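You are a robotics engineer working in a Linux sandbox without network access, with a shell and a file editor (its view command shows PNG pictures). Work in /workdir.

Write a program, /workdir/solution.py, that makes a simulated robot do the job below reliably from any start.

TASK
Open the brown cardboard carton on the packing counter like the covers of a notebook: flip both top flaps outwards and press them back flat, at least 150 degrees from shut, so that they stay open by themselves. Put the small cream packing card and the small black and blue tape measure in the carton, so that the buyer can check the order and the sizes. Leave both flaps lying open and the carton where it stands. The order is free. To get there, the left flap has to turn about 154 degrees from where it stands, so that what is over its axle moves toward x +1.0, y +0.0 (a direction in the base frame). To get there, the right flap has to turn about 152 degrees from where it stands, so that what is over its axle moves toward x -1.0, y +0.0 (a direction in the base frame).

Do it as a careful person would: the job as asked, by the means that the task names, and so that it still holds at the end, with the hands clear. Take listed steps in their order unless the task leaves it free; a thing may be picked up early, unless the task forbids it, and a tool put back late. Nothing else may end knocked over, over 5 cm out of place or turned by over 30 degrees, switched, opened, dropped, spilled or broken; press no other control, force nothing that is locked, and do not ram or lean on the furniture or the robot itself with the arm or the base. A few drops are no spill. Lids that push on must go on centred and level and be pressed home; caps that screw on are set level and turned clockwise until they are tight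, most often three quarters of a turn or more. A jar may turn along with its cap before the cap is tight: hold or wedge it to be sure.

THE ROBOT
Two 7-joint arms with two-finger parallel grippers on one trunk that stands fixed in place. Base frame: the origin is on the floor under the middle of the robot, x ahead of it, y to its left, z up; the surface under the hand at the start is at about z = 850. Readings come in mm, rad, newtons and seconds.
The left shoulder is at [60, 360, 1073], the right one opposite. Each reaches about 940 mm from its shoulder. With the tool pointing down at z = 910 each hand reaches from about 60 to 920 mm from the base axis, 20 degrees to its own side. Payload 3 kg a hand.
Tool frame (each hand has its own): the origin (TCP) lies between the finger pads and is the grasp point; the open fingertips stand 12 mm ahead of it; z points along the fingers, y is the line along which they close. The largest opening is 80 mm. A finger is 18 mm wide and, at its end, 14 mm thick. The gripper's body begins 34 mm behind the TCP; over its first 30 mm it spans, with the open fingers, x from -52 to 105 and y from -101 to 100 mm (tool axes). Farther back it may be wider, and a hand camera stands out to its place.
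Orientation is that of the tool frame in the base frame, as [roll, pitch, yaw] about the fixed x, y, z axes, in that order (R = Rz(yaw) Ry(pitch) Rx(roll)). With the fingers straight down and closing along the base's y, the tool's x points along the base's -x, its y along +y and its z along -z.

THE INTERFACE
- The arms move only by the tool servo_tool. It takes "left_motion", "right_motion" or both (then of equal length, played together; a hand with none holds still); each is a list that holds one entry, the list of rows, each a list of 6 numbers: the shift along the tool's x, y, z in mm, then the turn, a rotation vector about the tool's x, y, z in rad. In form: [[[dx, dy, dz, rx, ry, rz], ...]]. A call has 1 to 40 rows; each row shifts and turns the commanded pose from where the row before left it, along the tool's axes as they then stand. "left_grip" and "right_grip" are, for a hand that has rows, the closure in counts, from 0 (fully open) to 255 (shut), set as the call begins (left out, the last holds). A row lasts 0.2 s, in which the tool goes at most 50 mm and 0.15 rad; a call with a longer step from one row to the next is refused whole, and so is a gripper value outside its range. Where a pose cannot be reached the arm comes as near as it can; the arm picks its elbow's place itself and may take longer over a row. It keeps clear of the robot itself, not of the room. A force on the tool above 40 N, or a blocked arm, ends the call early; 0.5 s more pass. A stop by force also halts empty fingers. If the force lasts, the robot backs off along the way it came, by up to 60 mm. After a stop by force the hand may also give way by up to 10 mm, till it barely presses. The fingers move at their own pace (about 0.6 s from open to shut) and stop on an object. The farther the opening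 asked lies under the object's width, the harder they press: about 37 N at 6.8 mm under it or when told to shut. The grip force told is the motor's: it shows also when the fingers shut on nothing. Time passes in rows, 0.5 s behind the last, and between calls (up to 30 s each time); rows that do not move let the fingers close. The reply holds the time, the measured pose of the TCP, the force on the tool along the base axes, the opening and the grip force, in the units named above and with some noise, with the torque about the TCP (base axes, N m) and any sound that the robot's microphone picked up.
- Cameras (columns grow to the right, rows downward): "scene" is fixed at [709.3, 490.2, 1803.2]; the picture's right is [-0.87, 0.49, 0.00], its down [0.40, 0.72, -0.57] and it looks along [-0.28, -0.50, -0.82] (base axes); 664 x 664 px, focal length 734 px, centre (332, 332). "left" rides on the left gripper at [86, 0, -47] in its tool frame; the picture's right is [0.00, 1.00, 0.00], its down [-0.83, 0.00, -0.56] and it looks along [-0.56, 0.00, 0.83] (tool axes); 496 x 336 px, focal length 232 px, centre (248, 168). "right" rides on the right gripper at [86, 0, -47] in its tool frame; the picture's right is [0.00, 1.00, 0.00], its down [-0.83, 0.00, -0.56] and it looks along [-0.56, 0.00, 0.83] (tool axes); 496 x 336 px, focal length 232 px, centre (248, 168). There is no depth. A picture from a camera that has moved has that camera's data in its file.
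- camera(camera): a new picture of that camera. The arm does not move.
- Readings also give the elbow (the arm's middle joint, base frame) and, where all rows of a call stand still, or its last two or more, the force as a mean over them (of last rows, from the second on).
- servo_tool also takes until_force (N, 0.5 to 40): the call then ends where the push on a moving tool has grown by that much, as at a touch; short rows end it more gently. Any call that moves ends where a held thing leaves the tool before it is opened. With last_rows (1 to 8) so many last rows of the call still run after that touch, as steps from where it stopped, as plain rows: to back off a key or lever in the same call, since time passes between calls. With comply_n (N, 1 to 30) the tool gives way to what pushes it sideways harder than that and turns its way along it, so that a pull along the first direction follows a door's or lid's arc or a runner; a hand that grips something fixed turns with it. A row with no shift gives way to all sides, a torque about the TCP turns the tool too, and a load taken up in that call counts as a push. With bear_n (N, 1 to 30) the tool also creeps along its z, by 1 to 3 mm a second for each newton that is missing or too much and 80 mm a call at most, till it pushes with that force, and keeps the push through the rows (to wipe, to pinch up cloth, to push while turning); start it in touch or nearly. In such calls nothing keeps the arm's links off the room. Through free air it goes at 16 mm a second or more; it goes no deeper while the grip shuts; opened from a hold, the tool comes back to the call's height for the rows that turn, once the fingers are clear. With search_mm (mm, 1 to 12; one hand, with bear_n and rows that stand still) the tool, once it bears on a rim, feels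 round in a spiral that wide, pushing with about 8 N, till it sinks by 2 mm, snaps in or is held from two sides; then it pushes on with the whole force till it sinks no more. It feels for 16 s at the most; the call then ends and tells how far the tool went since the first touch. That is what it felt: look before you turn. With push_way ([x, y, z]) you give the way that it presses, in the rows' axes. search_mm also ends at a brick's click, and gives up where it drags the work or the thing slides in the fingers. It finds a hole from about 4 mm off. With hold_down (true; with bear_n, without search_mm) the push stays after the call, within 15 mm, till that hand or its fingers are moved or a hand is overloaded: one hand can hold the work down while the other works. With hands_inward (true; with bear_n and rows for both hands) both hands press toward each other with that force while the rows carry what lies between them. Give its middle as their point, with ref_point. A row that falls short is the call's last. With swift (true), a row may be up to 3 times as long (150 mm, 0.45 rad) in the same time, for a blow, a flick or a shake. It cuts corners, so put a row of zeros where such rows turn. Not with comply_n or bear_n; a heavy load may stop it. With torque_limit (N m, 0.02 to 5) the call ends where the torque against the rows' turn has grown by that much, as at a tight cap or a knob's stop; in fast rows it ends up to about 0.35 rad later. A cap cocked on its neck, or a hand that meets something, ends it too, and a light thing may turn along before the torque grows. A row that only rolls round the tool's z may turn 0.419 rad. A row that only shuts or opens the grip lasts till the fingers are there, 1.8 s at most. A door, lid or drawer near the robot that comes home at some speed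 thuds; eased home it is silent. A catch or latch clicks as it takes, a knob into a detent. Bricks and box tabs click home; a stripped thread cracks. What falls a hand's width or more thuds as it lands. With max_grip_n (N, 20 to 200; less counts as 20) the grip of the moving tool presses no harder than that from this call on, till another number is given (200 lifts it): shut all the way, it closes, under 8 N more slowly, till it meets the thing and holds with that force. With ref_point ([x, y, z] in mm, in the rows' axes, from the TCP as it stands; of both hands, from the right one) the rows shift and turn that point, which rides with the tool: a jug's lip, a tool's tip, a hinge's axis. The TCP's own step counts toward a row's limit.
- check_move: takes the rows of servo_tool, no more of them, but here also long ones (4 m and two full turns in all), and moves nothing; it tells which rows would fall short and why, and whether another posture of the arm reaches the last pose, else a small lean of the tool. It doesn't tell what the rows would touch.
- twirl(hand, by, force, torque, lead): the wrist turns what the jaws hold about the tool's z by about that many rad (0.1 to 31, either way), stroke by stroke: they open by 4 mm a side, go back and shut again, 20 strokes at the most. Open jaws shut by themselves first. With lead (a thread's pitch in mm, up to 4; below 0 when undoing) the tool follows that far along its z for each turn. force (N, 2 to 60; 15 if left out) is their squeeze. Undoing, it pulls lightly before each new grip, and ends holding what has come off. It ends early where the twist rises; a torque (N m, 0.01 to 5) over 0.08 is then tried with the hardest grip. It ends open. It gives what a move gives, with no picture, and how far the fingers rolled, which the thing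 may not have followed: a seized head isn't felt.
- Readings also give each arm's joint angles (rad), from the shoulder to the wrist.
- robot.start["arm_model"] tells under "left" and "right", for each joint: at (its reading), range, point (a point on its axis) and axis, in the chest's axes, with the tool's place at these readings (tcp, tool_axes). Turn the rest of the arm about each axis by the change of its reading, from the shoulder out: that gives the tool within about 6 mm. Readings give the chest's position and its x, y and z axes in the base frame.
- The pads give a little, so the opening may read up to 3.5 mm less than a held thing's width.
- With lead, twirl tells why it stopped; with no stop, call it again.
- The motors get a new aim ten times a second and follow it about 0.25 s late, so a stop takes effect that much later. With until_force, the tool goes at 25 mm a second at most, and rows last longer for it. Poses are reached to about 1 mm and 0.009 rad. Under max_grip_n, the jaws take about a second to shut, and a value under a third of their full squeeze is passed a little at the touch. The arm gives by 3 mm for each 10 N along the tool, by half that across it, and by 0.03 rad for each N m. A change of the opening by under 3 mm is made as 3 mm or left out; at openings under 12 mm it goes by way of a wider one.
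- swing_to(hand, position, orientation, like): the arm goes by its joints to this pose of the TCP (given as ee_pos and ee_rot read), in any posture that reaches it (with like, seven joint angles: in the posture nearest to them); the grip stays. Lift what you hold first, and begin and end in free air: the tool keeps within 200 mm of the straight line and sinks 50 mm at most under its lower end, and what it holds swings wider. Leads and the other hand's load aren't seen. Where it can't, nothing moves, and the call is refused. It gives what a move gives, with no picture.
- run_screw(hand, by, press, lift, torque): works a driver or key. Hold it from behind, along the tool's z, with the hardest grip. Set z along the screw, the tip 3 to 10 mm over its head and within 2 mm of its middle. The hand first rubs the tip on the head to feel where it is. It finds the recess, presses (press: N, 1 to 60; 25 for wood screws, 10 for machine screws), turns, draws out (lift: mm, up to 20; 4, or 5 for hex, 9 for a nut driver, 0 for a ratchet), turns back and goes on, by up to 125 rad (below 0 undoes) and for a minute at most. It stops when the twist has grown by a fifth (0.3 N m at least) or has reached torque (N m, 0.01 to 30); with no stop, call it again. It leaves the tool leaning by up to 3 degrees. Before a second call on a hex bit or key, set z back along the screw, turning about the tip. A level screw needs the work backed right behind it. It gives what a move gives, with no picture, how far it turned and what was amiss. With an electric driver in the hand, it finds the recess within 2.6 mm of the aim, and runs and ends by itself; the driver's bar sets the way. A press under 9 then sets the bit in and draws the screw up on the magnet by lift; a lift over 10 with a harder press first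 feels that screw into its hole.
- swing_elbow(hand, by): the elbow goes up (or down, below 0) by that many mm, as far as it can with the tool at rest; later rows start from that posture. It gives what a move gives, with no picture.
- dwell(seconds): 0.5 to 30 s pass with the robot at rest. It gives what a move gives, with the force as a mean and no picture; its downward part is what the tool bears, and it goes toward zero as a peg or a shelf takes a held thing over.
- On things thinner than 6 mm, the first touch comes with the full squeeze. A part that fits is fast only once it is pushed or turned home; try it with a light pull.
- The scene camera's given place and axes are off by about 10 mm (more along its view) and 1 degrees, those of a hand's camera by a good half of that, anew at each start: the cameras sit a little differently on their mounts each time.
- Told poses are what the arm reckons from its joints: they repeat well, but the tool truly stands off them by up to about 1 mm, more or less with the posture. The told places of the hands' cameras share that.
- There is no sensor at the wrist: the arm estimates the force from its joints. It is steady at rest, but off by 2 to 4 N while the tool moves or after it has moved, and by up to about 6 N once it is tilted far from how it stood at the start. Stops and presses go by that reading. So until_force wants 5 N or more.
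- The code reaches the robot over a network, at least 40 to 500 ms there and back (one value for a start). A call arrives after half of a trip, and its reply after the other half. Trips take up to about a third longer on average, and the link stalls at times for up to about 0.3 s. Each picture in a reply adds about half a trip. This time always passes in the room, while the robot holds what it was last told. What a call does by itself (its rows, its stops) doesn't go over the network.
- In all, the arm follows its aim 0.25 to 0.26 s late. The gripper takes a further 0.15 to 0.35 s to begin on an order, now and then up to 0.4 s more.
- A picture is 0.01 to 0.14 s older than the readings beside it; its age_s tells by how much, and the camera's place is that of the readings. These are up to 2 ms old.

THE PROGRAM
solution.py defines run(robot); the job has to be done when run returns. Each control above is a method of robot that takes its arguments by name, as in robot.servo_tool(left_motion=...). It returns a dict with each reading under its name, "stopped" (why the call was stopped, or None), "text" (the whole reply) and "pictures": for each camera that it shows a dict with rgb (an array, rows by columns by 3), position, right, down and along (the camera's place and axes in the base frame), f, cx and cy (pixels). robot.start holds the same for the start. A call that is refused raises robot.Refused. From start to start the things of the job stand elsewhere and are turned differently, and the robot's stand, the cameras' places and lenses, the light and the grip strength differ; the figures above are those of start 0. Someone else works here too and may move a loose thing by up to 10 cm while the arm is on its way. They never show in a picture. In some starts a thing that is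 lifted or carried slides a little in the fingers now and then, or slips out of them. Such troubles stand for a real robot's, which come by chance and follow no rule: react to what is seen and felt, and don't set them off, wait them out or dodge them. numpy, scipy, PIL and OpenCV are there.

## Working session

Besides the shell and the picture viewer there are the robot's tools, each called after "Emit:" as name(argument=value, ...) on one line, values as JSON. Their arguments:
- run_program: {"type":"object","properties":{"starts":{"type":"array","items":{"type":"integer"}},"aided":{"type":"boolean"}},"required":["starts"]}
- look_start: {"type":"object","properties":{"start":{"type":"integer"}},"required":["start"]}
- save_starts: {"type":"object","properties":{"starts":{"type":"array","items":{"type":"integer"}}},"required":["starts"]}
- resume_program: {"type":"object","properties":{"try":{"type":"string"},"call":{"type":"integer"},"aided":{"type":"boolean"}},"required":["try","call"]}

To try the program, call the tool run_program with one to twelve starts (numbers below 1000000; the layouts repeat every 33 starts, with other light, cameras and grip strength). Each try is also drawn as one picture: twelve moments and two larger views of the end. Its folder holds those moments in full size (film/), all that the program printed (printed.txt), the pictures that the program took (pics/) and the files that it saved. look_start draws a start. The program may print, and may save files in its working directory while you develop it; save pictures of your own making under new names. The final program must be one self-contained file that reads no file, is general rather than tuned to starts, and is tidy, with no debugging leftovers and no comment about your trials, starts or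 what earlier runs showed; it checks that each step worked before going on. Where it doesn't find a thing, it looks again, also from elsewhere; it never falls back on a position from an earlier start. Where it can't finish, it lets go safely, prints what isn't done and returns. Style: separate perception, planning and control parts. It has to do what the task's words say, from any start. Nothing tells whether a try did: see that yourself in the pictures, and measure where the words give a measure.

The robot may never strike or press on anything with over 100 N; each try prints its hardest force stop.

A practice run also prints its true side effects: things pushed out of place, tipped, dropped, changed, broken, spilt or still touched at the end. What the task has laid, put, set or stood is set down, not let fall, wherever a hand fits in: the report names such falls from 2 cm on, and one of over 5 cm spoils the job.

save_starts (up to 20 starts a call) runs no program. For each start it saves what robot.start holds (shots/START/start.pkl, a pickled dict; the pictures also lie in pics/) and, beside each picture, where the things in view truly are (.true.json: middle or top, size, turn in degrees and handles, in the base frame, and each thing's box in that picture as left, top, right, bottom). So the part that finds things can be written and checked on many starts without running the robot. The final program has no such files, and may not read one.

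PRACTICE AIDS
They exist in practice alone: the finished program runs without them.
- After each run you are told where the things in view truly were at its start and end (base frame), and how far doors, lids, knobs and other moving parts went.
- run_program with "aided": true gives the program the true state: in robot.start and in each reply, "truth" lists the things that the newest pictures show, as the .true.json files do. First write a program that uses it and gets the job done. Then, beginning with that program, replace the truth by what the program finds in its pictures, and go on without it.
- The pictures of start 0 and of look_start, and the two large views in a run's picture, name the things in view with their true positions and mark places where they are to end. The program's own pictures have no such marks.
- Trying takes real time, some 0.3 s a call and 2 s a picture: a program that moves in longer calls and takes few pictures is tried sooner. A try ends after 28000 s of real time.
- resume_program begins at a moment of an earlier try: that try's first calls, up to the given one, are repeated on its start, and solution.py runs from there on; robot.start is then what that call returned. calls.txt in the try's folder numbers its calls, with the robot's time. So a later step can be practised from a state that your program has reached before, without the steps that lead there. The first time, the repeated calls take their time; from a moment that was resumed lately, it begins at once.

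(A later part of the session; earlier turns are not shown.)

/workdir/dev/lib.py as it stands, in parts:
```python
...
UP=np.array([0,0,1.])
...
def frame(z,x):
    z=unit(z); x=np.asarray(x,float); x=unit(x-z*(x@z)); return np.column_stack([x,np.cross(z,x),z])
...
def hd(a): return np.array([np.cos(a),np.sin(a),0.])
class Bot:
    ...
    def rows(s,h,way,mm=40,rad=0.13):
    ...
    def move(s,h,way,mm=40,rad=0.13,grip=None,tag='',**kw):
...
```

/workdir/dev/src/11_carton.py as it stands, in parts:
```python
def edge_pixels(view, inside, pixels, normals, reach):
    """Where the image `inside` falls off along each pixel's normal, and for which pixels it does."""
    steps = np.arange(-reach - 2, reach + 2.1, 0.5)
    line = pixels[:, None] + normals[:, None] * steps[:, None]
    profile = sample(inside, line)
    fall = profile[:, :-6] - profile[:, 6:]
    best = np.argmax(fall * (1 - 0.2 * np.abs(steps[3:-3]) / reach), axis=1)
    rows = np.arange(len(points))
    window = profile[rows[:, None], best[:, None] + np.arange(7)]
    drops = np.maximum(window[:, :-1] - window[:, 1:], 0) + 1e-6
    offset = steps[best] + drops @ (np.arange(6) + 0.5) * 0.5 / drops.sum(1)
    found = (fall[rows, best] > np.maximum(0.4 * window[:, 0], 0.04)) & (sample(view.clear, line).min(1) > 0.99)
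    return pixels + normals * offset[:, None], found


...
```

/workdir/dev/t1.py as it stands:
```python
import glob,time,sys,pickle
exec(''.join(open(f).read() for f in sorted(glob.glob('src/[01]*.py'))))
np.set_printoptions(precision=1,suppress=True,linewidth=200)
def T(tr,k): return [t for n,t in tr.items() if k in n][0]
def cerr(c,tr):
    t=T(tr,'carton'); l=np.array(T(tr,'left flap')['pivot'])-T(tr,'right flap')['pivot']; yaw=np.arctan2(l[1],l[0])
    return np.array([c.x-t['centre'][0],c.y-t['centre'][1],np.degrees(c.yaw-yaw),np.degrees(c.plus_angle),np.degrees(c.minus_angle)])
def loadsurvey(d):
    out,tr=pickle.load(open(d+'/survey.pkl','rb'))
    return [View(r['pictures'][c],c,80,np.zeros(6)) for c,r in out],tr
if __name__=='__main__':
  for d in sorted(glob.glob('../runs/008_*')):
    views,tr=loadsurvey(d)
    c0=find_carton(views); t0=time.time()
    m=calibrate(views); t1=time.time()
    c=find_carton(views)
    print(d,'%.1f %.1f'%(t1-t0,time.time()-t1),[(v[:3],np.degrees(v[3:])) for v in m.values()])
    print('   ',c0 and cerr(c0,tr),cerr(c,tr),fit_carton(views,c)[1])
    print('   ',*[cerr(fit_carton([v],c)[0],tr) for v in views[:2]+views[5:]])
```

```bash
cd /workdir; cat dev/lib.py dev/kin.py dev/e5.py dev/vis.py; python3 dev/summ.py
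```

```text
import numpy as np, pickle
from scipy.spatial.transform import Rotation as Rot
np.set_printoptions(precision=1, suppress=True, linewidth=200)
UP=np.array([0,0,1.])
def unit(v): v=np.asarray(v,float); return v/np.linalg.norm(v)
def frame(z,x):
    z=unit(z); x=np.asarray(x,float); x=unit(x-z*(x@z)); return np.column_stack([x,np.cross(z,x),z])
def rz(a): return Rot.from_rotvec([0,0,a]).as_matrix()
def hd(a): return np.array([np.cos(a),np.sin(a),0.])
class Bot:
    def __init__(s,robot):
        s.r=robot; s.last=robot.start; s.truth={}; s.note(robot.start); s.shots=[]
    def note(s,rep):
        if 'left_ee_pos' in rep: s.last=rep
        t=rep.get('truth')
        if t:
            if isinstance(t,dict): t=t.get('things',t)
            for x in t: s.truth[x['name']]=x
        return rep
    def T(s,k):
        return [t for n,t in s.truth.items() if k in n][0]
    def pose(s,h): return np.array(s.last[h+'_ee_pos'],float),Rot.from_euler('xyz',s.last[h+'_ee_rot']).as_matrix()
    def rows(s,h,way,mm=40,rad=0.13):
        p,R=s.pose(h); rows=[]
        for q,Q in way:
            q=np.asarray(q,float); Q=R if Q is None else Q
            w=Rot.from_matrix(R.T@Q).as_rotvec()
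            n=max(1,int(np.ceil(max(np.linalg.norm(q-p)/mm,np.linalg.norm(w)/rad))))
            d=(q-p)/n; S=Rot.from_rotvec(w/n).as_matrix()
            for i in range(n):
                rows.append([float(v) for v in np.r_[R.T@d,w/n]]); R=R@S
            p=q
        return rows
    def move(s,h,way,mm=40,rad=0.13,grip=None,tag='',**kw):
        rows=s.rows(h,way,mm,rad)
        for i in range(0,len(rows),40):
            a={h+'_motion':[rows[i:i+40]]}
            if grip is not None: a[h+'_grip']=int(grip)
            rep=s.note(s.r.servo_tool(**a,**kw))
            if rep['stopped']: break
        p,R=s.pose(h)
        print(tag,h,'t',rep['time'],'p',p,'err',p-way[-1][0],'F',rep[h+'_ft_force'],'w',rep[h+'_gripper_width'],'q',rep[h+'_joint angles'],'stop',rep['stopped'],list(rep.get('pictures',{})))
        return rep
    def grip(s,h,g,n=4,**kw):
        rep=s.note(s.r.servo_tool(**{h+'_motion':[[[0.]*6]*n],h+'_grip':int(g)},**kw))
        print('grip',h,g,rep[h+'_gripper_width'],rep[h+'_grasp_force'],rep[h+'_ft_force'],rep['stopped'])
        return rep
    def look(s,c):
        rep=s.note(s.r.camera(camera=c)); return rep['pictures'][c]
    def flaps(s):
        s.look('scene'); print('   flaps',s.T('left flap')['now'],s.T('right flap')['now'],s.T('carton')['centre'],s.T('carton')['yaw'])
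import numpy as np, pickle
from lib import *
class Kin:
    def __init__(s,start,h):
        m=start['arm_model'][h]; o=np.array(start['chest position']); C=np.array(start['chest axes']).T
        s.at=np.array(m['at']); s.ax=np.array([unit(C@a) for a in m['axis']]); s.pt=np.array([o+C@p for p in m['point']])
        s.lo,s.hi=np.array(m['range']).T; s.tcp=o+C@m['tcp']; s.R0=Rot.from_matrix(C@np.array(m['tool_axes']).T).as_matrix()
        s.K=np.array([[[0,-a[2],a[1]],[a[2],0,-a[0]],[-a[1],a[0],0]] for a in s.ax]); s.K2=s.K@s.K
    def fk(s,q):
        d=q-s.at; E=np.eye(3)+np.sin(d)[:,None,None]*s.K+(1-np.cos(d))[:,None,None]*s.K2
        R=np.eye(3); t=np.zeros(3); ax=np.empty((7,3)); pt=np.empty((7,3))
        for i in range(7):
            ax[i]=R@s.ax[i]; pt[i]=R@s.pt[i]+t
            R=R@E[i]; t=pt[i]-R@s.pt[i]
        return R@s.tcp+t,R@s.R0,ax,pt
    def ik(s,p,R,q,rest=None,n=60,m=0.05):
        q=q.copy()
        for i in range(n):
            P,Q,ax,pt=s.fk(q); e=np.r_[(p-P)/300,Rot.from_matrix(R@Q.T).as_rotvec()]
            J=np.r_[np.cross(ax,P-pt).T/300,ax.T]
            Ji=J.T@np.linalg.inv(J@J.T+1e-3*np.eye(6)); dq=Ji@e
            if rest is not None and i<n-10:
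                u=(q-(s.lo+s.hi)/2)/((s.hi-s.lo)/2)
                g=-0.5*u**7+0.05*(rest-q); dq+=g-Ji@J@g
            elif np.abs(e).max()<1e-3: break
            q=np.clip(q+dq*min(1,0.4/np.abs(dq).max()),s.lo+m,s.hi-m)
        return q,np.abs(e).max()<4e-3
def segdist(a,b,c,d):
    t=np.linspace(0,1,12)[:,None]; A=a+(b-a)*t; B=c+(d-c)*t
    return np.linalg.norm(A[:,None]-B[None],axis=2).min()
CP=np.array([86.,0,-47]); 
def view(cam,tgt,yaw):
    a=unit(np.array(tgt,float)-cam); d=hd(np.radians(yaw)); d=unit(d-a*(d@a))
    x=-0.563*a+0.826*d; z=0.826*a+0.563*d
    R=frame(z,x); return np.array(cam)-R@CP,R
def both(b,L,R):
    l=b.rows('left',[L]); r=b.rows('right',[R]); n=max(len(l),len(r))
    l+=[[0.]*6]*(n-len(l)); r+=[[0.]*6]*(n-len(r))
    rep=b.note(b.r.servo_tool(left_motion=[l],right_motion=[r]))
    print(n,b.pose('left')[0]-L[0],b.pose('right')[0]-R[0],rep['left_joint angles'],rep['right_joint angles'],rep['stopped'])
def run(robot):
    b=Bot(robot)
    out=[]
    S=[(((400,150,1340),(590,120,850),180),((400,-380,1330),(540,-300,850),180)),
       (((550,130,1340),(620,200,850),150),((550,-360,1330),(600,-250,850),215)),
       (((550,400,1340),(620,300,850),205),((550,-100,1340),(620,-150,850),165)),
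       (((380,420,1320),(560,330,850),170),((380,-80,1320),(600,-30,850),195))]
    for L,R in S:
        both(b,view(*[np.array(v,float) for v in L]),view(*[np.array(v,float) for v in R]))
        for c in('left','right'):
            rep=b.note(robot.camera(camera=c)); out.append((c,dict(rep)))
    pickle.dump((out,b.truth),open('survey.pkl','wb'))
import json,numpy as np,cv2,glob,pickle
from PIL import Image
def load(path):
    j=json.load(open(path[:-4]+'.json')); p={k:(np.array(v) if isinstance(v,list) else v) for k,v in j.items()}
    p['rgb']=np.array(Image.open(path).convert('RGB')); return p
def proj(p,P):
    d=np.asarray(P,float)-p['position']; z=d@p['along']
    return np.stack([p['cx']+p['f']*(d@p['right'])/z,p['cy']+p['f']*(d@p['down'])/z],-1)
def back(p,uv,z):
    uv=np.asarray(uv,float); d=p['along']+(uv[...,:1]-p['cx'])/p['f']*p['right']+(uv[...,1:]-p['cy'])/p['f']*p['down']
    return p['position']+d*((z-p['position'][2])/d[...,2:])
def rect(p,x0,x1,y0,y1,z,s=2):
    X,Y=np.meshgrid(np.arange(x1,x0,-s),np.arange(y1,y0,-s),indexing='ij')
    uv=proj(p,np.stack([X,Y,X*0+z],-1)).astype(np.float32)-.5
    return cv2.remap(p['rgb'],uv[...,0],uv[...,1],cv2.INTER_LINEAR)
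def sheet(ims,cols,out,scale=1):
    ims=[np.array(Image.open(i).convert('RGB')) if isinstance(i,str) else i for i in ims]
    ims=[cv2.resize(i,None,fx=scale,fy=scale,interpolation=cv2.INTER_AREA if scale<1 else cv2.INTER_CUBIC) for i in ims]
    h=max(i.shape[0] for i in ims); w=max(i.shape[1] for i in ims); r=(len(ims)+cols-1)//cols
    S=np.zeros((r*h,cols*w,3),np.uint8)
    for k,i in enumerate(ims):
        if i.ndim==2: i=np.dstack([i]*3)
        S[k//cols*h:k//cols*h+i.shape[0],k%cols*w:k%cols*w+i.shape[1]]=i
    Image.fromarray(S).save(out)
0 C [520.0, 100.0, 895.0] [237.0, 370.0, 89.0] -180.0 L 10.8 [638.0, 100.0, 941.0] R 12.9 [401.0, 100.0, 941.0] K [410.0, -320.0, 850.0] -90.0 [127.0, 76.0, 1.0] T [413.0, 384.0, 883.0] -16.0 [72.0, 32.0, 67.0] 1
     [508.9, 378.2, 1263.8] [536.9, -184.2, 1243.4] [0.1, -0.1, 1072.9] [ 709.3  490.2 1803.2] 734.5 [('rubber stamp', [580.0, -230.0, 889.0]), ('lid', [800.0, 200.0, 1060.0]), ('bagged t-shirt', [518.0, 98.0, 917.0]), ('ink pad', [760.0, -220.0, 858.0])]
1 C [537.0, 106.0, 895.0] [237.0, 370.0, 89.0] -176.0 L 10.8 [655.0, 113.0, 941.0] R 12.9 [419.0, 99.0, 941.0] K [410.0, -320.0, 850.0] -90.0 [127.0, 76.0, 1.0] T [332.0, 260.0, 883.0] 47.0 [72.0, 32.0, 67.0] 1
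     [459.8, 243.8, 1213.3] [472.6, -112.1, 1238.6] [0.0, -0.2, 1073.1] [ 766.3 -606.8 1641. ] 533.4 [('bagged t-shirt', [535.0, 104.0, 917.0]), ('lid', [800.0, 200.0, 1060.0]), ('rubber stamp', [580.0, -230.0, 889.0]), ('water bottle', [800.0, 200.0, 956.0])]
2 C [520.0, 50.0, 895.0] [237.0, 370.0, 89.0] -180.0 L 10.8 [638.0, 50.0, 941.0] R 12.9 [401.0, 50.0, 941.0] K [410.0, -370.0, 850.0] -90.0 [127.0, 76.0, 1.0] T [469.0, 274.0, 883.0] 171.0 [72.0, 32.0, 67.0] 1
     [496.6, 247.9, 1268.6] [639.7, -190.3, 1207.5] [0.0, 0.0, 1073.0] [ 604.4  651.4 1526.8] 605.8 [('rubber stamp', [580.0, -280.0, 889.0]), ('ink pad', [760.0, -270.0, 858.0]), ('lid', [800.0, 150.0, 1060.0]), ('bagged t-shirt', [518.0, 48.0, 917.0]), ('tape dispenser', [810.0, -70.0, 886.0]), ('cash box lid', [741.0, -510.0, 913.0])]
3 C [605.0, 58.0, 895.0] [237.0, 370.0, 89.0] -178.0 L 10.8 [723.0, 63.0, 941.0] R 12.9 [487.0, 54.0, 941.0] K [460.0, -370.0, 850.0] -90.0 [127.0, 76.0, 1.0] T [424.0, 362.0, 883.0] 119.0 [72.0, 32.0, 67.0] 1
     [484.1, 271.0, 1243.1] [553.1, -167.0, 1269.1] [0.1, 0.0, 1072.9] [ 701.6  709.5 1610.6] 534.4 [('bagged t-shirt', [603.0, 56.0, 917.0]), ('rubber stamp', [630.0, -280.0, 889.0]), ('lid', [850.0, 150.0, 1060.0])]
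4 C [534.0, 60.0, 895.0] [237.0, 370.0, 89.0] 177.0 L 10.8 [652.0, 54.0, 941.0] R 12.9 [416.0, 66.0, 941.0] K [410.0, -420.0, 850.0] -90.0 [127.0, 76.0, 1.0] T [344.0, 210.0, 883.0] 18.0 [72.0, 32.0, 67.0] 1
     [609.2, 317.1, 1224.5] [525.1, -155.2, 1268.4] [-0.0, -0.0, 1073.0] [ 213.1 -693.1 1701.7] 659.6 [('lid', [800.0, 100.0, 1060.0]), ('iron plug', [885.0, 440.0, 1050.0]), ('pen pot', [810.0, 360.0, 899.0]), ('tumbler', [800.0, 220.0, 896.0]), ('water bottle', [800.0, 100.0, 956.0]), ('bagged t-shirt', [532.0, 58.0, 917.0]), ('iron cord', [824.0, 474.0, 901.0]), ('rubber stamp', [580.0, -330.0, 889.0])]
5 C [582.0, 31.0, 895.0] [237.0, 370.0, 89.0] -144.0 L 10.8 [678.0, 101.0, 941.0] R 12.9 [486.0, -39.0, 941.0] K [460.0, -370.0, 850.0] -90.0 [127.0, 76.0, 1.0] T [637.0, 382.0, 883.0] 116.0 [72.0, 32.0, 67.0] 1
     [576.6, 339.2, 1237.6] [614.8, -259.0, 1191.8] [-0.0, 0.1, 1073.0] [ 681.6  505.5 1817.3] 610.6 [('rubber stamp', [630.0, -280.0, 889.0]), ('lid', [850.0, 150.0, 1060.0]), ('ink pad', [810.0, -270.0, 858.0]), ('bagged t-shirt', [582.0, 28.0, 917.0]), ('cash box key', [706.0, -509.0, 886.0]), ('cash box lid', [791.0, -510.0, 913.0]), ('iron plug', [935.0, 490.0, 1050.0]), ('cash box', [790.0, -510.0, 880.0]), ('water bottle', [850.0, 150.0, 956.0]), ('tape dispenser', [860.0, -70.0, 886.0])]
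6 C [630.0, 79.0, 895.0] [237.0, 370.0, 89.0] -104.0 L 10.8 [659.0, 194.0, 941.0] R 12.9 [601.0, -36.0, 941.0] K [510.0, -370.0, 850.0] -90.0 [127.0, 76.0, 1.0] T [633.0, 372.0, 883.0] 65.0 [72.0, 32.0, 67.0] 1
     [514.7, 315.7, 1233.2] [520.3, -216.0, 1213.2] [0.1, -0.1, 1073.0] [ 854.4 -548.4 1750.4] 592.4 [('rubber stamp', [680.0, -280.0, 889.0]), ('bagged t-shirt', [631.0, 77.0, 917.0])]
7 C [590.0, 87.0, 895.0] [237.0, 370.0, 89.0] 161.0 L 10.8 [702.0, 47.0, 941.0] R 12.9 [478.0, 127.0, 941.0] K [460.0, -370.0, 850.0] -90.0 [127.0, 76.0, 1.0] T [541.0, 390.0, 883.0] -151.0 [72.0, 32.0, 67.0] 1
     [438.0, 295.0, 1243.5] [529.8, -148.4, 1277.3] [-0.0, -0.0, 1073.2] [ 800.6 -698.2 1618.7] 556.2 [('bagged t-shirt', [588.0, 86.0, 917.0]), ('rubber stamp', [630.0, -280.0, 889.0])]
8 C [449.0, 74.0, 895.0] [237.0, 370.0, 89.0] 134.0 L 10.8 [531.0, -11.0, 941.0] R 12.9 [367.0, 160.0, 941.0] K [360.0, -370.0, 850.0] -90.0 [127.0, 76.0, 1.0] T [640.0, 385.0, 883.0] -116.0 [72.0, 32.0, 67.0] 1
     [466.3, 236.0, 1206.2] [619.1, -201.9, 1256.0] [0.1, -0.0, 1072.9] [ 475.  -693.9 1713.4] 702.3 [('lid', [750.0, 150.0, 1060.0]), ('bagged t-shirt', [446.0, 74.0, 917.0]), ('rubber stamp', [530.0, -280.0, 889.0]), ('water bottle', [750.0, 150.0, 956.0]), ('ink pad', [710.0, -270.0, 858.0]), ('tumbler', [750.0, 270.0, 896.0]), ('tape dispenser', [760.0, -70.0, 886.0])]
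9 C [511.0, 140.0, 895.0] [237.0, 370.0, 89.0] -161.0 L 10.8 [623.0, 178.0, 941.0] R 12.9 [399.0, 102.0, 941.0] K [410.0, -270.0, 850.0] -90.0 [127.0, 76.0, 1.0] T [523.0, 477.0, 883.0] 178.0 [72.0, 32.0, 67.0] 1
     [509.2, 334.0, 1204.2] [483.8, -38.9, 1288.5] [-0.1, -0.0, 1072.9] [ 717.6 -470.5 1773.9] 549.1 [('lid', [800.0, 250.0, 1060.0]), ('bagged t-shirt', [510.0, 137.0, 917.0]), ('water bottle', [800.0, 250.0, 956.0]), ('tumbler', [800.0, 370.0, 896.0]), ('rubber stamp', [580.0, -180.0, 889.0])]
10 C [672.0, -34.0, 895.0] [237.0, 370.0, 89.0] 178.0 L 10.8 [790.0, -37.0, 941.0] R 12.9 [554.0, -30.0, 941.0] K [510.0, -420.0, 850.0] -90.0 [127.0, 76.0, 1.0] T [471.0, 300.0, 883.0] -10.0 [72.0, 32.0, 67.0] 1
     [509.5, 165.9, 1203.9] [479.8, -245.7, 1236.0] [-0.0, 0.1, 1072.9] [ 871.7  451.9 1808.2] 563.8 [('bagged t-shirt', [670.0, -36.0, 917.0]), ('rubber stamp', [680.0, -330.0, 889.0]), ('lid', [900.0, 100.0, 1060.0])]
11 C [568.0, 24.0, 895.0] [237.0, 370.0, 89.0] 121.0 L 10.8 [630.0, -77.0, 941.0] R 12.9 [506.0, 125.0, 941.0] K [460.0, -370.0, 850.0] -90.0 [127.0, 76.0, 1.0] T [558.0, 361.0, 883.0] -73.0 [72.0, 32.0, 67.0] 1
     [532.9, 276.7, 1185.8] [548.5, -154.1, 1232.7] [-0.1, -0.0, 1072.9] [ 689.   685.8 1621.5] 707.8 [('lid', [850.0, 150.0, 1060.0]), ('bagged t-shirt', [565.0, 25.0, 917.0]), ('rubber stamp', [630.0, -280.0, 889.0]), ('water bottle', [850.0, 150.0, 956.0]), ('tumbler', [850.0, 270.0, 896.0])]
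12 C [663.0, -39.0, 895.0] [237.0, 370.0, 89.0] 110.0 L 10.8 [703.0, -150.0, 941.0] R 12.9 [623.0, 73.0, 941.0] K [560.0, -470.0, 850.0] -90.0 [127.0, 76.0, 1.0] T [706.0, 213.0, 883.0] 3.0 [72.0, 32.0, 67.0] 1
     [514.2, 212.5, 1241.9] [497.7, -302.0, 1279.1] [-0.2, -0.1, 1073.1] [ 717.9  557.1 1591.7] 658.4 [('bagged t-shirt', [660.0, -38.0, 917.0])]
13 C [579.0, 18.0, 895.0] [237.0, 370.0, 89.0] -167.0 L 10.8 [694.0, 46.0, 941.0] R 12.9 [464.0, -9.0, 941.0] K [410.0, -370.0, 850.0] -90.0 [127.0, 76.0, 1.0] T [409.0, 377.0, 883.0] -135.0 [72.0, 32.0, 67.0] 1
     [605.6, 338.2, 1234.3] [551.5, -269.4, 1204.6] [-0.1, 0.1, 1072.9] [ 336.3  688.  1677. ] 763.1 [('lid', [800.0, 150.0, 1060.0]), ('rubber stamp', [580.0, -280.0, 889.0]), ('iron plug', [885.0, 490.0, 1050.0]), ('ink pad', [760.0, -270.0, 858.0]), ('water bottle', [800.0, 150.0, 956.0]), ('pen pot', [810.0, 410.0, 899.0]), ('bagged t-shirt', [578.0, 16.0, 917.0]), ('tumbler', [800.0, 270.0, 896.0]), ('cash box key', [656.0, -509.0, 886.0]), ('cash box lid', [741.0, -510.0, 913.0])]
14 C [645.0, 38.0, 895.0] [237.0, 370.0, 89.0] -169.0 L 10.8 [761.0, 62.0, 941.0] R 12.9 [529.0, 15.0, 941.0] K [510.0, -370.0, 850.0] -90.0 [127.0, 76.0, 1.0] T [501.0, 350.0, 883.0] 20.0 [72.0, 32.0, 67.0] 1
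     [520.9, 300.1, 1185.8] [496.2, -219.4, 1224.2] [0.0, -0.0, 1073.1] [ 689.1 -682.3 1703. ] 581.3 [('bagged t-shirt', [644.0, 36.0, 917.0]), ('rubber stamp', [680.0, -280.0, 889.0]), ('lid', [900.0, 150.0, 1060.0])]
15 C [470.0, -50.0, 895.0] [237.0, 370.0, 89.0] -180.0 L 10.8 [588.0, -50.0, 941.0] R 12.9 [351.0, -50.0, 941.0] K [360.0, -470.0, 850.0] -90.0 [127.0, 76.0, 1.0] T [401.0, 195.0, 883.0] -120.0 [72.0, 32.0, 67.0] 1
     [574.6, 96.8, 1200.7] [591.2, -356.3, 1233.3] [0.2, -0.1, 1073.0] [ 290.  -735.9 1738.7] 748.7 [('lid', [750.0, 50.0, 1060.0]), ('water bottle', [750.0, 50.0, 956.0]), ('bagged t-shirt', [468.0, -52.0, 917.0]), ('rubber stamp', [530.0, -380.0, 889.0]), ('tumbler', [750.0, 170.0, 896.0]), ('ink pad', [710.0, -370.0, 858.0]), ('iron plug', [835.0, 390.0, 1050.0]), ('pen pot', [760.0, 310.0, 899.0]), ('cash box lid', [691.0, -610.0, 913.0])]
16 C [579.0, 59.0, 895.0] [237.0, 370.0, 89.0] -180.0 L 10.8 [697.0, 60.0, 941.0] R 12.9 [460.0, 58.0, 941.0] K [460.0, -270.0, 850.0] -90.0 [127.0, 76.0, 1.0] T [406.0, 470.0, 883.0] 2.0 [72.0, 32.0, 67.0] 1
     [559.1, 310.9, 1193.6] [545.5, -137.1, 1222.8] [0.2, 0.0, 1073.1] [ 764.6  527.6 1826.5] 567.2 [('lid', [850.0, 250.0, 1060.0]), ('rubber stamp', [630.0, -180.0, 889.0]), ('bagged t-shirt', [577.0, 57.0, 917.0]), ('water bottle', [850.0, 250.0, 956.0]), ('tumbler', [850.0, 370.0, 896.0]), ('ink pad', [810.0, -170.0, 858.0])]
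17 C [613.0, 44.0, 895.0] [237.0, 370.0, 89.0] -110.0 L 10.8 [654.0, 155.0, 941.0] R 12.9 [572.0, -67.0, 941.0] K [510.0, -420.0, 850.0] -90.0 [127.0, 76.0, 1.0] T [602.0, 289.0, 883.0] -87.0 [72.0, 32.0, 67.0] 1
     [491.7, 212.0, 1257.7] [498.3, -187.3, 1230.7] [0.3, -0.0, 1073.0] [ 775.6 -593.2 1775.7] 612.7 [('bagged t-shirt', [614.0, 42.0, 917.0]), ('rubber stamp', [680.0, -330.0, 889.0])]
18 C [611.0, 6.0, 895.0] [237.0, 370.0, 89.0] 177.0 L 10.8 [729.0, 0.0, 941.0] R 12.9 [493.0, 12.0, 941.0] K [460.0, -420.0, 850.0] -90.0 [127.0, 76.0, 1.0] T [704.0, 320.0, 883.0] -60.0 [72.0, 32.0, 67.0] 1
     [534.6, 276.3, 1211.5] [656.4, -234.0, 1199.0] [-0.0, -0.2, 1072.8] [ 181.1 -711.5 1620.9] 755.8 [('rubber stamp', [630.0, -330.0, 889.0]), ('bagged t-shirt', [609.0, 4.0, 917.0]), ('ink pad', [810.0, -320.0, 858.0]), ('lid', [850.0, 100.0, 1060.0]), ('tape dispenser', [860.0, -120.0, 886.0])]
19 C [694.0, 109.0, 895.0] [237.0, 370.0, 89.0] -167.0 L 10.8 [809.0, 136.0, 941.0] R 12.9 [579.0, 82.0, 941.0] K [560.0, -320.0, 850.0] -90.0 [127.0, 76.0, 1.0] T [519.0, 441.0, 883.0] -16.0 [72.0, 32.0, 67.0] 1
     [522.1, 257.3, 1215.6] [477.1, -90.4, 1283.5] [0.2, 0.0, 1073.0] [ 773.  -483.9 1812.4] 551.2 [('bagged t-shirt', [693.0, 107.0, 917.0])]
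20 C [513.0, 103.0, 895.0] [237.0, 370.0, 89.0] -163.0 L 10.8 [627.0, 137.0, 941.0] R 12.9 [399.0, 69.0, 941.0] K [410.0, -370.0, 850.0] -90.0 [127.0, 76.0, 1.0] T [530.0, 385.0, 883.0] 165.0 [72.0, 32.0, 67.0] 1
     [533.1, 266.0, 1258.3] [599.0, -117.7, 1235.3] [0.1, -0.1, 1073.1] [ 478.1 -144.7 1985.1] 586.2 [('lid', [800.0, 150.0, 1060.0]), ('bagged t-shirt', [512.0, 100.0, 917.0]), ('rubber stamp', [580.0, -280.0, 889.0]), ('tape dispenser', [810.0, -70.0, 886.0]), ('water bottle', [800.0, 150.0, 956.0]), ('ink pad', [760.0, -270.0, 858.0])]
21 C [562.0, 78.0, 895.0] [237.0, 370.0, 89.0] -163.0 L 10.8 [675.0, 113.0, 941.0] R 12.9 [449.0, 43.0, 941.0] K [410.0, -320.0, 850.0] -90.0 [127.0, 76.0, 1.0] T [440.0, 401.0, 883.0] -117.0 [72.0, 32.0, 67.0] 1
     [607.0, 306.9, 1201.5] [582.7, -104.4, 1271.2] [0.2, -0.0, 1072.9] [ 392.6  -39.6 1995.6] 557.5 [('lid', [800.0, 200.0, 1060.0]), ('water bottle', [800.0, 200.0, 956.0]), ('bagged t-shirt', [561.0, 75.0, 917.0]), ('tumbler', [800.0, 320.0, 896.0]), ('iron plug', [885.0, 540.0, 1050.0]), ('pen pot', [810.0, 460.0, 899.0]), ('rubber stamp', [580.0, -230.0, 889.0])]
22 C [610.0, 136.0, 895.0] [237.0, 370.0, 89.0] 159.0 L 10.8 [720.0, 93.0, 941.0] R 12.9 [500.0, 179.0, 941.0] K [460.0, -370.0, 850.0] -90.0 [127.0, 76.0, 1.0] T [384.0, 333.0, 883.0] 132.0 [72.0, 32.0, 67.0] 1
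     [453.0, 279.6, 1218.7] [481.4, -62.0, 1280.3] [0.1, -0.0, 1072.8] [ 695.8 -592.4 1753.3] 542.3 [('bagged t-shirt', [607.0, 135.0, 917.0]), ('lid', [850.0, 150.0, 1060.0])]
23 C [698.0, 40.0, 895.0] [237.0, 370.0, 89.0] 118.0 L 10.8 [753.0, -65.0, 941.0] R 12.9 [643.0, 145.0, 941.0] K [610.0, -420.0, 850.0] -90.0 [127.0, 76.0, 1.0] T [807.0, 304.0, 883.0] -58.0 [72.0, 32.0, 67.0] 1
     [576.8, 299.6, 1223.4] [497.6, -186.6, 1196.9] [-0.0, -0.0, 1073.0] [ 896.3 -722.9 1649.6] 633.2 [('bagged t-shirt', [695.0, 41.0, 917.0])]
24 C [635.0, 48.0, 895.0] [237.0, 370.0, 89.0] 173.0 L 10.8 [753.0, 33.0, 941.0] R 12.9 [517.0, 63.0, 941.0] K [460.0, -320.0, 850.0] -90.0 [127.0, 76.0, 1.0] T [429.0, 395.0, 883.0] 21.0 [72.0, 32.0, 67.0] 1
     [467.2, 256.4, 1217.5] [540.4, -237.7, 1188.8] [-0.0, -0.0, 1072.9] [ 666.6 1043.3 1826.7] 796.0 [('rubber stamp', [630.0, -230.0, 889.0]), ('bagged t-shirt', [633.0, 46.0, 917.0]), ('cash box key', [706.0, -459.0, 886.0]), ('lid', [850.0, 200.0, 1060.0]), ('ink pad', [810.0, -220.0, 858.0]), ('cash box lid', [791.0, -460.0, 913.0]), ('calculator', [470.0, -520.0, 860.0])]
25 C [706.0, -38.0, 895.0] [237.0, 370.0, 89.0] -106.0 L 10.8 [739.0, 76.0, 941.0] R 12.9 [673.0, -152.0, 941.0] K [610.0, -420.0, 850.0] -90.0 [127.0, 76.0, 1.0] T [812.0, 323.0, 883.0] 135.0 [72.0, 32.0, 67.0] 1
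     [504.8, 197.6, 1222.0] [477.4, -235.8, 1190.1] [0.2, -0.1, 1073.1] [ 917.5  434.4 1790.6] 648.7 [('bagged t-shirt', [707.0, -40.0, 917.0]), ('rubber stamp', [780.0, -330.0, 889.0])]
26 C [470.0, 100.0, 895.0] [237.0, 370.0, 89.0] -180.0 L 10.8 [588.0, 100.0, 941.0] R 12.9 [351.0, 100.0, 941.0] K [360.0, -320.0, 850.0] -90.0 [127.0, 76.0, 1.0] T [424.0, 371.0, 883.0] 163.0 [72.0, 32.0, 67.0] 1
     [506.0, 373.7, 1276.5] [555.5, -70.2, 1249.2] [0.0, 0.0, 1073.0] [ 227.8  760.6 1543.5] 720.3 [('lid', [750.0, 200.0, 1060.0]), ('bagged t-shirt', [468.0, 98.0, 917.0]), ('rubber stamp', [530.0, -230.0, 889.0]), ('iron plug', [835.0, 540.0, 1050.0]), ('tape dispenser', [760.0, -20.0, 886.0]), ('ink pad', [710.0, -220.0, 858.0])]
27 C [654.0, -43.0, 895.0] [237.0, 370.0, 89.0] 172.0 L 10.8 [771.0, -61.0, 941.0] R 12.9 [537.0, -25.0, 941.0] K [460.0, -420.0, 850.0] -90.0 [127.0, 76.0, 1.0] T [563.0, 256.0, 883.0] -66.0 [72.0, 32.0, 67.0] 1
     [503.7, 177.6, 1209.3] [547.2, -297.0, 1197.3] [0.0, -0.1, 1073.0] [ 771.3  384.4 1788.5] 579.1 [('rubber stamp', [630.0, -330.0, 889.0]), ('lid', [850.0, 100.0, 1060.0]), ('bagged t-shirt', [652.0, -45.0, 917.0]), ('ink pad', [810.0, -320.0, 858.0]), ('cash box key', [706.0, -559.0, 886.0]), ('water bottle', [850.0, 100.0, 956.0])]
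28 C [583.0, 195.0, 895.0] [237.0, 370.0, 89.0] -140.0 L 10.8 [674.0, 271.0, 941.0] R 12.9 [492.0, 119.0, 941.0] K [460.0, -270.0, 850.0] -90.0 [127.0, 76.0, 1.0] T [453.0, 482.0, 883.0] -164.0 [72.0, 32.0, 67.0] 1
     [491.8, 433.1, 1287.5] [485.1, -8.0, 1225.5] [-0.1, -0.2, 1073.2] [ 704.6 -652.3 1638.6] 585.4 [('bagged t-shirt', [583.0, 192.0, 917.0]), ('rubber stamp', [630.0, -180.0, 889.0])]
29 C [449.0, 15.0, 895.0] [237.0, 370.0, 89.0] 173.0 L 10.8 [567.0, 1.0, 941.0] R 12.9 [331.0, 29.0, 941.0] K [360.0, -370.0, 850.0] -90.0 [127.0, 76.0, 1.0] T [650.0, 270.0, 883.0] 29.0 [72.0, 32.0, 67.0] 1
     [520.8, 282.4, 1230.7] [558.9, -175.9, 1271.9] [0.1, 0.1, 1073.2] [ 279.7  685.3 1549.9] 576.9 [('lid', [750.0, 150.0, 1060.0]), ('water bottle', [750.0, 150.0, 956.0]), ('rubber stamp', [530.0, -280.0, 889.0]), ('tumbler', [750.0, 270.0, 896.0]), ('bagged t-shirt', [447.0, 13.0, 917.0]), ('pen pot', [760.0, 410.0, 899.0]), ('ink pad', [710.0, -270.0, 858.0])]
30 C [630.0, -122.0, 895.0] [237.0, 370.0, 89.0] 172.0 L 10.8 [747.0, -138.0, 941.0] R 12.9 [513.0, -106.0, 941.0] K [510.0, -470.0, 850.0] -90.0 [127.0, 76.0, 1.0] T [635.0, 201.0, 883.0] -99.0 [72.0, 32.0, 67.0] 1
     [511.6, 56.4, 1265.1] [498.4, -413.0, 1288.8] [-0.2, -0.1, 1073.2] [ 718.4 -800.7 1645.2] 611.7 [('bagged t-shirt', [628.0, -124.0, 917.0]), ('lid', [900.0, 50.0, 1060.0])]
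31 C [498.0, 155.0, 895.0] [237.0, 370.0, 89.0] 131.0 L 10.8 [576.0, 66.0, 941.0] R 12.9 [420.0, 244.0, 941.0] K [410.0, -270.0, 850.0] -90.0 [127.0, 76.0, 1.0] T [475.0, 489.0, 883.0] -156.0 [72.0, 32.0, 67.0] 1
     [562.2, 414.6, 1271.9] [552.3, -31.9, 1255.4] [0.1, 0.1, 1073.0] [ 487.1 -630.3 1686.9] 706.6 [('lid', [800.0, 250.0, 1060.0]), ('bagged t-shirt', [495.0, 155.0, 917.0]), ('rubber stamp', [580.0, -180.0, 889.0]), ('iron plug', [885.0, 590.0, 1050.0]), ('water bottle', [800.0, 250.0, 956.0])]
32 C [470.0, 50.0, 895.0] [237.0, 370.0, 89.0] -180.0 L 10.8 [588.0, 50.0, 941.0] R 12.9 [351.0, 50.0, 941.0] K [360.0, -370.0, 850.0] -90.0 [127.0, 76.0, 1.0] T [455.0, 298.0, 883.0] -12.0 [72.0, 32.0, 67.0] 1
     [484.1, 198.6, 1248.7] [608.8, -244.7, 1217.3] [0.1, 0.0, 1073.0] [ 399.5 -127.8 1948. ] 592.0 [('lid', [750.0, 150.0, 1060.0]), ('rubber stamp', [530.0, -280.0, 889.0]), ('bagged t-shirt', [468.0, 48.0, 917.0]), ('ink pad', [710.0, -270.0, 858.0]), ('cash box lid', [691.0, -510.0, 913.0]), ('water bottle', [750.0, 150.0, 956.0]), ('tape dispenser', [760.0, -70.0, 886.0]), ('cash box key', [606.0, -509.0, 886.0]), ('cash box', [690.0, -510.0, 880.0])]
33 C [520.0, 100.0, 895.0] [237.0, 370.0, 89.0] -180.0 L 10.8 [638.0, 100.0, 941.0] R 12.9 [401.0, 100.0, 941.0] K [410.0, -320.0, 850.0] -90.0 [127.0, 76.0, 1.0] T [413.0, 385.0, 883.0] -16.0 [72.0, 32.0, 67.0] 1
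     [438.8, 316.5, 1245.3] [577.0, -95.5, 1222.6] [-0.2, 0.2, 1072.9] [ 718.1  464.3 1816.6] 671.5 [('bagged t-shirt', [518.0, 98.0, 917.0]), ('rubber stamp', [580.0, -230.0, 889.0]), ('lid', [800.0, 200.0, 1060.0]), ('ink pad', [760.0, -220.0, 858.0]), ('tape dispenser', [810.0, -20.0, 886.0])]
34 C [537.0, 106.0, 895.0] [237.0, 370.0, 89.0] -176.0 L 10.8 [655.0, 113.0, 941.0] R 12.9 [419.0, 99.0, 941.0] K [410.0, -320.0, 850.0] -90.0 [127.0, 76.0, 1.0] T [332.0, 260.0, 883.0] 47.0 [72.0, 32.0, 67.0] 1
     [593.0, 337.5, 1210.9] [465.5, -138.2, 1281.0] [0.1, 0.1, 1073.0] [ 411.    71.1 1932.2] 505.5 [('lid', [800.0, 200.0, 1060.0]), ('water bottle', [800.0, 200.0, 956.0]), ('bagged t-shirt', [535.0, 104.0, 917.0]), ('tumbler', [800.0, 320.0, 896.0]), ('pen pot', [810.0, 460.0, 899.0]), ('rubber stamp', [580.0, -230.0, 889.0])]
35 C [520.0, 50.0, 895.0] [237.0, 370.0, 89.0] -180.0 L 10.8 [638.0, 50.0, 941.0] R 12.9 [401.0, 50.0, 941.0] K [410.0, -370.0, 850.0] -90.0 [127.0, 76.0, 1.0] T [469.0, 274.0, 883.0] 171.0 [72.0, 32.0, 67.0] 1
     [612.9, 302.3, 1219.0] [634.5, -193.5, 1236.0] [-0.0, 0.0, 1073.0] [ 380.4  592.9 1621.3] 779.7 [('lid', [800.0, 150.0, 1060.0]), ('water bottle', [800.0, 150.0, 956.0]), ('rubber stamp', [580.0, -280.0, 889.0]), ('tumbler', [800.0, 270.0, 896.0]), ('pen pot', [810.0, 410.0, 899.0]), ('ink pad', [760.0, -270.0, 858.0]), ('bagged t-shirt', [518.0, 48.0, 917.0]), ('tape dispenser', [810.0, -70.0, 886.0]), ('iron cord', [824.0, 524.0, 901.0])]
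36 C [605.0, 58.0, 895.0] [237.0, 370.0, 89.0] -178.0 L 10.8 [723.0, 63.0, 941.0] R 12.9 [487.0, 54.0, 941.0] K [460.0, -370.0, 850.0] -90.0 [127.0, 76.0, 1.0] T [424.0, 362.0, 883.0] 119.0 [72.0, 32.0, 67.0] 1
     [549.1, 252.3, 1257.6] [485.6, -188.9, 1190.0] [-0.0, 0.1, 1072.9] [ 814.7  619.1 1668.5] 558.4 [('rubber stamp', [630.0, -280.0, 889.0]), ('lid', [850.0, 150.0, 1060.0]), ('bagged t-shirt', [603.0, 56.0, 917.0])]
37 C [534.0, 60.0, 895.0] [237.0, 370.0, 89.0] 177.0 L 10.8 [652.0, 54.0, 941.0] R 12.9 [416.0, 66.0, 941.0] K [410.0, -420.0, 850.0] -90.0 [127.0, 76.0, 1.0] T [344.0, 210.0, 883.0] 18.0 [72.0, 32.0, 67.0] 1
     [554.0, 295.8, 1223.2] [516.6, -195.6, 1239.9] [-0.1, 0.2, 1073.2] [ 541.5 -184.6 1950.2] 592.5 [('lid', [800.0, 100.0, 1060.0]), ('bagged t-shirt', [532.0, 58.0, 917.0]), ('rubber stamp', [580.0, -330.0, 889.0]), ('iron plug', [885.0, 440.0, 1050.0]), ('pen pot', [810.0, 360.0, 899.0]), ('water bottle', [800.0, 100.0, 956.0]), ('tumbler', [800.0, 220.0, 896.0])]
38 C [582.0, 31.0, 895.0] [237.0, 370.0, 89.0] -144.0 L 10.8 [678.0, 101.0, 941.0] R 12.9 [486.0, -39.0, 941.0] K [460.0, -370.0, 850.0] -90.0 [127.0, 76.0, 1.0] T [638.0, 382.0, 883.0] 116.0 [72.0, 32.0, 67.0] 1
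     [564.7, 234.9, 1277.9] [633.9, -273.5, 1228.5] [0.0, -0.1, 1073.0] [ 556.1  755.3 1587.5] 668.9 [('rubber stamp', [630.0, -280.0, 889.0]), ('lid', [850.0, 150.0, 1060.0]), ('ink pad', [810.0, -270.0, 858.0]), ('bagged t-shirt', [582.0, 28.0, 917.0]), ('cash box key', [706.0, -509.0, 886.0]), ('cash box lid', [791.0, -510.0, 913.0])]
39 C [630.0, 79.0, 895.0] [237.0, 370.0, 89.0] -104.0 L 10.8 [659.0, 194.0, 941.0] R 12.9 [601.0, -36.0, 941.0] K [510.0, -370.0, 850.0] -90.0 [127.0, 76.0, 1.0] T [633.0, 372.0, 883.0] 65.0 [72.0, 32.0, 67.0] 1
     [583.2, 265.1, 1267.5] [641.7, -262.2, 1255.5] [0.0, -0.0, 1072.9] [ 785.3  693.4 2091.2] 859.7 [('rubber stamp', [680.0, -280.0, 889.0]), ('lid', [900.0, 150.0, 1060.0]), ('bagged t-shirt', [631.0, 77.0, 917.0]), ('ink pad', [860.0, -270.0, 858.0])]
```

View /workdir/start0/pics/000_scene.png

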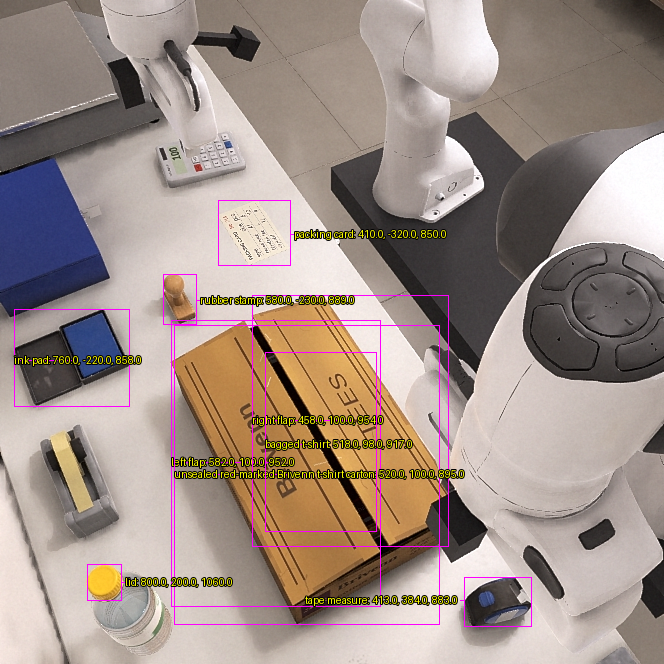

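```bash
cd /workdir/dev; sed -i 's/rows = np.arange(len(points))/rows = np.arange(len(pixels))/' src/11_carton.py; python3 t1.py; cat e2.py e3.py | head -150; nproc
```

```text
../runs/008_start41 1.5 0.2 [(array([ 0.7, -0.1, -6.2]), array([-0.7,  0.3, -1. ])), (array([-4.9,  2.2,  1.8]), array([-0. ,  0.4, -0.3]))]
    [-2.8  3.6 -0.5 11.8 11.3] [-0.  -0.3  0.4 11.4 12.8] 0.6793570219966159
    [ 0.6 -1.   0.3 10.2 13.2] [-1.5  3.9  0.5 11.2 10.7] [-1.5  2.6  0.1 11.2 10.5] [ 0.4 -5.5 -0.1 11.4 13.6] [ 0.5  0.5  0.1 11.4 11.1]
../runs/008_start45 1.8 0.3 [(array([-4.5,  1.1, -4.6]), array([ 0.1, -0.4,  0.1])), (array([ 2.3, -2.1,  4.8]), array([-0.1, -0.2,  0. ]))]
    [5.4 4.3 0.3 5.4 9.4] [ 2.   0.7 -0.  10.1 12.7] 0.7247706422018348
    [ 4.8 -3.1 -0.1  7.7 10.1] [ 1.9  6.   0.3 10.9 10.2] [-0.3  1.7  0.1  5.9  8.3] [ 3.6 -5.3 -0.8  6.6 15.2] [ 3.6  2.   0.   9.3 11.9]
../runs/008_start48 1.3 0.2 [(array([-2.7,  1.7, -2.5]), array([-0.5,  0.2, -0.2])), (array([1. , 4.6, 4.1]), array([0.8, 0. , 0.2]))]
    [-1.3  0.2  0.5 10.9 13.5] [ 0.5  0.1 -0.1 10.5 12.7] 0.8590604026845637
    [ 0.8 -3.  -0.   8.2 10.5] [ 0.7  3.5  0.1  8.1 11.9] [ 0.1  0.4 -0.1 10.3 11.4] [  1.1  -3.6  -0.3 -37.1  10.4] [ 0.5  0.5 -0.1  9.3 12.8]
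../runs/008_start51 1.6 0.3 [(array([-2.5, -2.5,  3.2]), array([-0.1, -0.9, -0.2])), (array([ 5.9, -4.7,  3.5]), array([-0.8, -0.1,  0.3]))]
    [-1.2  1.5  0.4  3.2  4.5] [ 0.8 -0.2 -0.2  8.3 11.2] 0.7736351531291611
    [ 2.4 -2.1  0.1  7.   9.4] [ 2.   2.8 -0.3  6.7  8.8] [-0.5  1.4 -0.1  6.8  9.6] [ 2.7 -4.3  0.   8.6  9.8] [ 2.8  0.7 -0.2  7.1 10.3]
../runs/008_start56 1.1 0.2 [(array([ 0.9, -0.5, -4.6]), array([-0.2,  0. ,  0.2])), (array([-0.7, -0.6, -6.6]), array([-0.4,  0.2, -0.4]))]
    [ 2.5 -2.   0.1  6.9  9.2] [ 2.2 -1.   0.   9.9 12.5] 0.8479938271604939
    [ 3.8 -1.4  0.   8.6 11.6] [ 2.6  3.3  0.   8.5 10.3] [2.9 1.2 0.2 7.1 9.7] [ 2.3 -3.7 -0.3 10.7 13.1] [ 3.8  0.9  0.1  8.3 10.6]
../runs/008_start68 1.5 0.2 [(array([-2.1, -5.8, -5.3]), array([-0.2,  0.3, -0. ])), (array([ 2.5,  5.5, -3.2]), array([ 0.9, -0.4, -0.1]))]
    [ 4.7  1.  -0.   8.3 11.8] [ 1.   0.7 -0.   9.5 12.7] 0.8443037974683544
    [ 2.   0.3 -0.1  7.  12.5] [ 0.7  3.4  0.2  7.1 10.1] [-0.1  1.4 -0.1  9.8 12.3] [ 2.3 -2.6  0.2  7.4 11.7] [ 2.2  0.8 -0.1  8.1 13.2]
def open_flap(b,h,name,zin,back):
    c=np.array(b.T('carton')['centre'])
    f=b.T(name); H=np.array(f['pivot']); u=unit((H-c)*[1,1,0])
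    def at(du,z,t):
        t=np.radians(t); R=frame(u*np.sin(t)-UP*np.cos(t),u); return (H+u*du+UP*z-R[:,2]*12,R)
    b.move(h,[at(back,130,30),at(back,40,30)],tag='above')
    b.move(h,[at(back,zin,30)],mm=8,tag='down'); b.look(h)
    b.move(h,[at(-112,zin,30)],mm=6,tag='under'); b.flaps()
    way=[]
    a0=np.degrees(np.arcsin(zin/112))
    for a in np.linspace(a0,165,18)[1:]:
        r=np.interp(a-a0,[0,20,40,90,160],[112,106,98,90,85]); t=np.interp(a,[0,90,160],[30,30,20])
        way.append(at(-r*np.cos(np.radians(a)),r*np.sin(np.radians(a)),t))
    b.move(h,way,mm=16,tag='arc')
    b.move(h,[at(80,17,20)],mm=3,tag='press')
    b.move(h,[at(80,150,20)],mm=30,tag='up')
    b.flaps()
def run(robot):
    b=Bot(robot)
    c=np.array(b.T('carton')['centre'])
    b.move('left',[([400,520,1260],None)])
    h='right'
    b.grip(h,255)
    open_flap(b,h,'right flap',12,-135)
    b.move(h,[(c*[1,1,0]+[0,0,1120],frame(-UP,hd(a))) for a in np.radians([180,240,300,360])])
    open_flap(b,h,'left flap',-11,-140)
    b.move(h,[(c*[1,1,0]+[0,0,1120],frame(-UP,hd(a))) for a in np.radians([360,300,240,180])])
    k=np.array(b.T('packing card')['centre']); xe=k[0]-110
    D=frame(-UP,hd(np.pi))
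    b.move(h,[(k+[15,0,250],D),(k+[15,0,100],D)]); b.look(h)
    b.move(h,[(k+[15,0,25],D)])
    b.move(h,[(k+[15,0,0],D)],mm=2,until_force=6,tag='touch'); b.look(h)
    p,R=b.pose(h)
    b.move(h,[(p+[-102,70,0],D)],mm=8,bear_n=6,tag='slide'); b.look(h); print(b.T('packing card'))
    p,R=b.pose(h)
    b.move(h,[(p+[0,0,20],D)],mm=5); b.move(h,[(p+[0,0,120],D)]); b.look(h);b.look('scene'); print(b.T('packing card'))
    k=np.array(b.T('packing card')['centre'])
    az=np.radians(-50); G=frame(hd(az),hd(az-np.pi/2)); g=np.array([xe-18,k[1]+10,850.5])
    b.grip(h,160)
    b.move(h,[(g+[-30,60,180],G)],tag='turn')
    b.move(h,[(g-hd(az)*60,G)],tag='pre'); b.look('scene');b.look(h)
    b.move(h,[(g,G)],mm=8,tag='in',until_force=8); b.look('scene');b.look(h)
    b.grip(h,255,n=6);b.look(h)
    b.move(h,[(g+[0,0,30],G)],mm=8); b.move(h,[(g+[0,0,200],G)]); b.look('scene');b.look(h);print(b.T('packing card'))
def card(b):
    b.look('right'); t=b.T('packing card'); print('      card',t['centre'],t['yaw'],t['tilt']); return np.array(t['centre']),np.radians(t['yaw'])
def drag(b,grip,shift,turn,N,mm,off=0):
    h='right'; k,yaw=card(b); yaw=(yaw+np.pi)%np.pi-np.pi
    D=frame(-UP,hd(yaw-np.pi/2))
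    k=k+hd(yaw+np.pi/2)*off
    b.move(h,[(k+[0,0,60],D),(k+[0,0,17],D)],grip=grip)
    rep=b.note(b.r.servo_tool(right_motion=[[[0.]*6]*8],bear_n=N)); print('   bear',b.pose(h)[0],rep['right_ft_force'],rep['stopped'])
    p,R=b.pose(h)
    b.move(h,[(p+shift,rz(np.radians(turn))@R)],mm=mm,rad=0.08,bear_n=N,tag=f'slide {shift} {turn} N{N} g{grip}')
    p,R=b.pose(h)
    b.move(h,[(p+[0,0,10],R),(p+[0,0,100],R)])
def run(robot):
    b=Bot(robot); h='right'
    D=frame(-UP,hd(np.pi))
    b.move(h,[(np.array([420,-320,1000]),D)])
    drag(b,255,[-50,0,0],0,6,8)
    drag(b,255,[50,0,0],0,10,8)
    drag(b,0,[-50,0,0],0,8,8)
    drag(b,0,[50,0,0],45,8,8)
    drag(b,0,[-30,0,0],45,8,8)
    drag(b,0,[30,0,0],-90,8,8)
    drag(b,255,[-100,0,0],0,6,8,15)
    card(b)
2
```

```bash
cd /workdir; cat > dev/e7.py <<'E'
def scoop(E0,az,t,g=5):
    az,t=np.radians([az,t]); n=np.array([1.,0,0]); e=np.array([0,1.,0])
    R0=frame(hd(az),hd(az+np.sign(az)*np.pi/2)); W=Rot.from_rotvec(e*t).as_matrix()
    return E0+40*(W@UP)+g*(W@n),W@R0
def run(robot):
    b=Bot(robot)
    import time
    for h in('right','left'):
        if h=='right': b.move('left',[([400,520,1260],None)])
        else:
            b.move('right',[([450,-620,1300],None)]); b.move('left',[([450,100,1260],None)])
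        for edge in(246,296,346,396):
            print(h,edge)
            for y in(-550,-500,-450,-400,-350,-300,-250,-200):
                o=[]
                for az in((-50,-35,-15,15,35,50) if h=='right' else (-50,-35,-15)):
                    p,R=scoop(np.array([edge-30,y,850.5]),az,35)
                    way=[(p+[120,0,230],R),(p+[-26,0,50],R),(p+[-26,0,-10],R),(p+[0,0,-10],R),(p+[0,0,15],R),(p+[80,0,30],R)]
                    rep=robot.check_move(**{h+'_motion':[b.rows(h,way,mm=400,rad=1.0)]})
                    ok='every row' in rep['text']
                    o.append('%4d'%az if ok else '   .')
                    if not ok and y==-350 and edge==296: print('      ',az,rep['text'][:330].replace('\n',' '))
                print('  ',y,*o)
E
cat dev/lib.py dev/e7.py > solution.py
```

```text
(no output)
```

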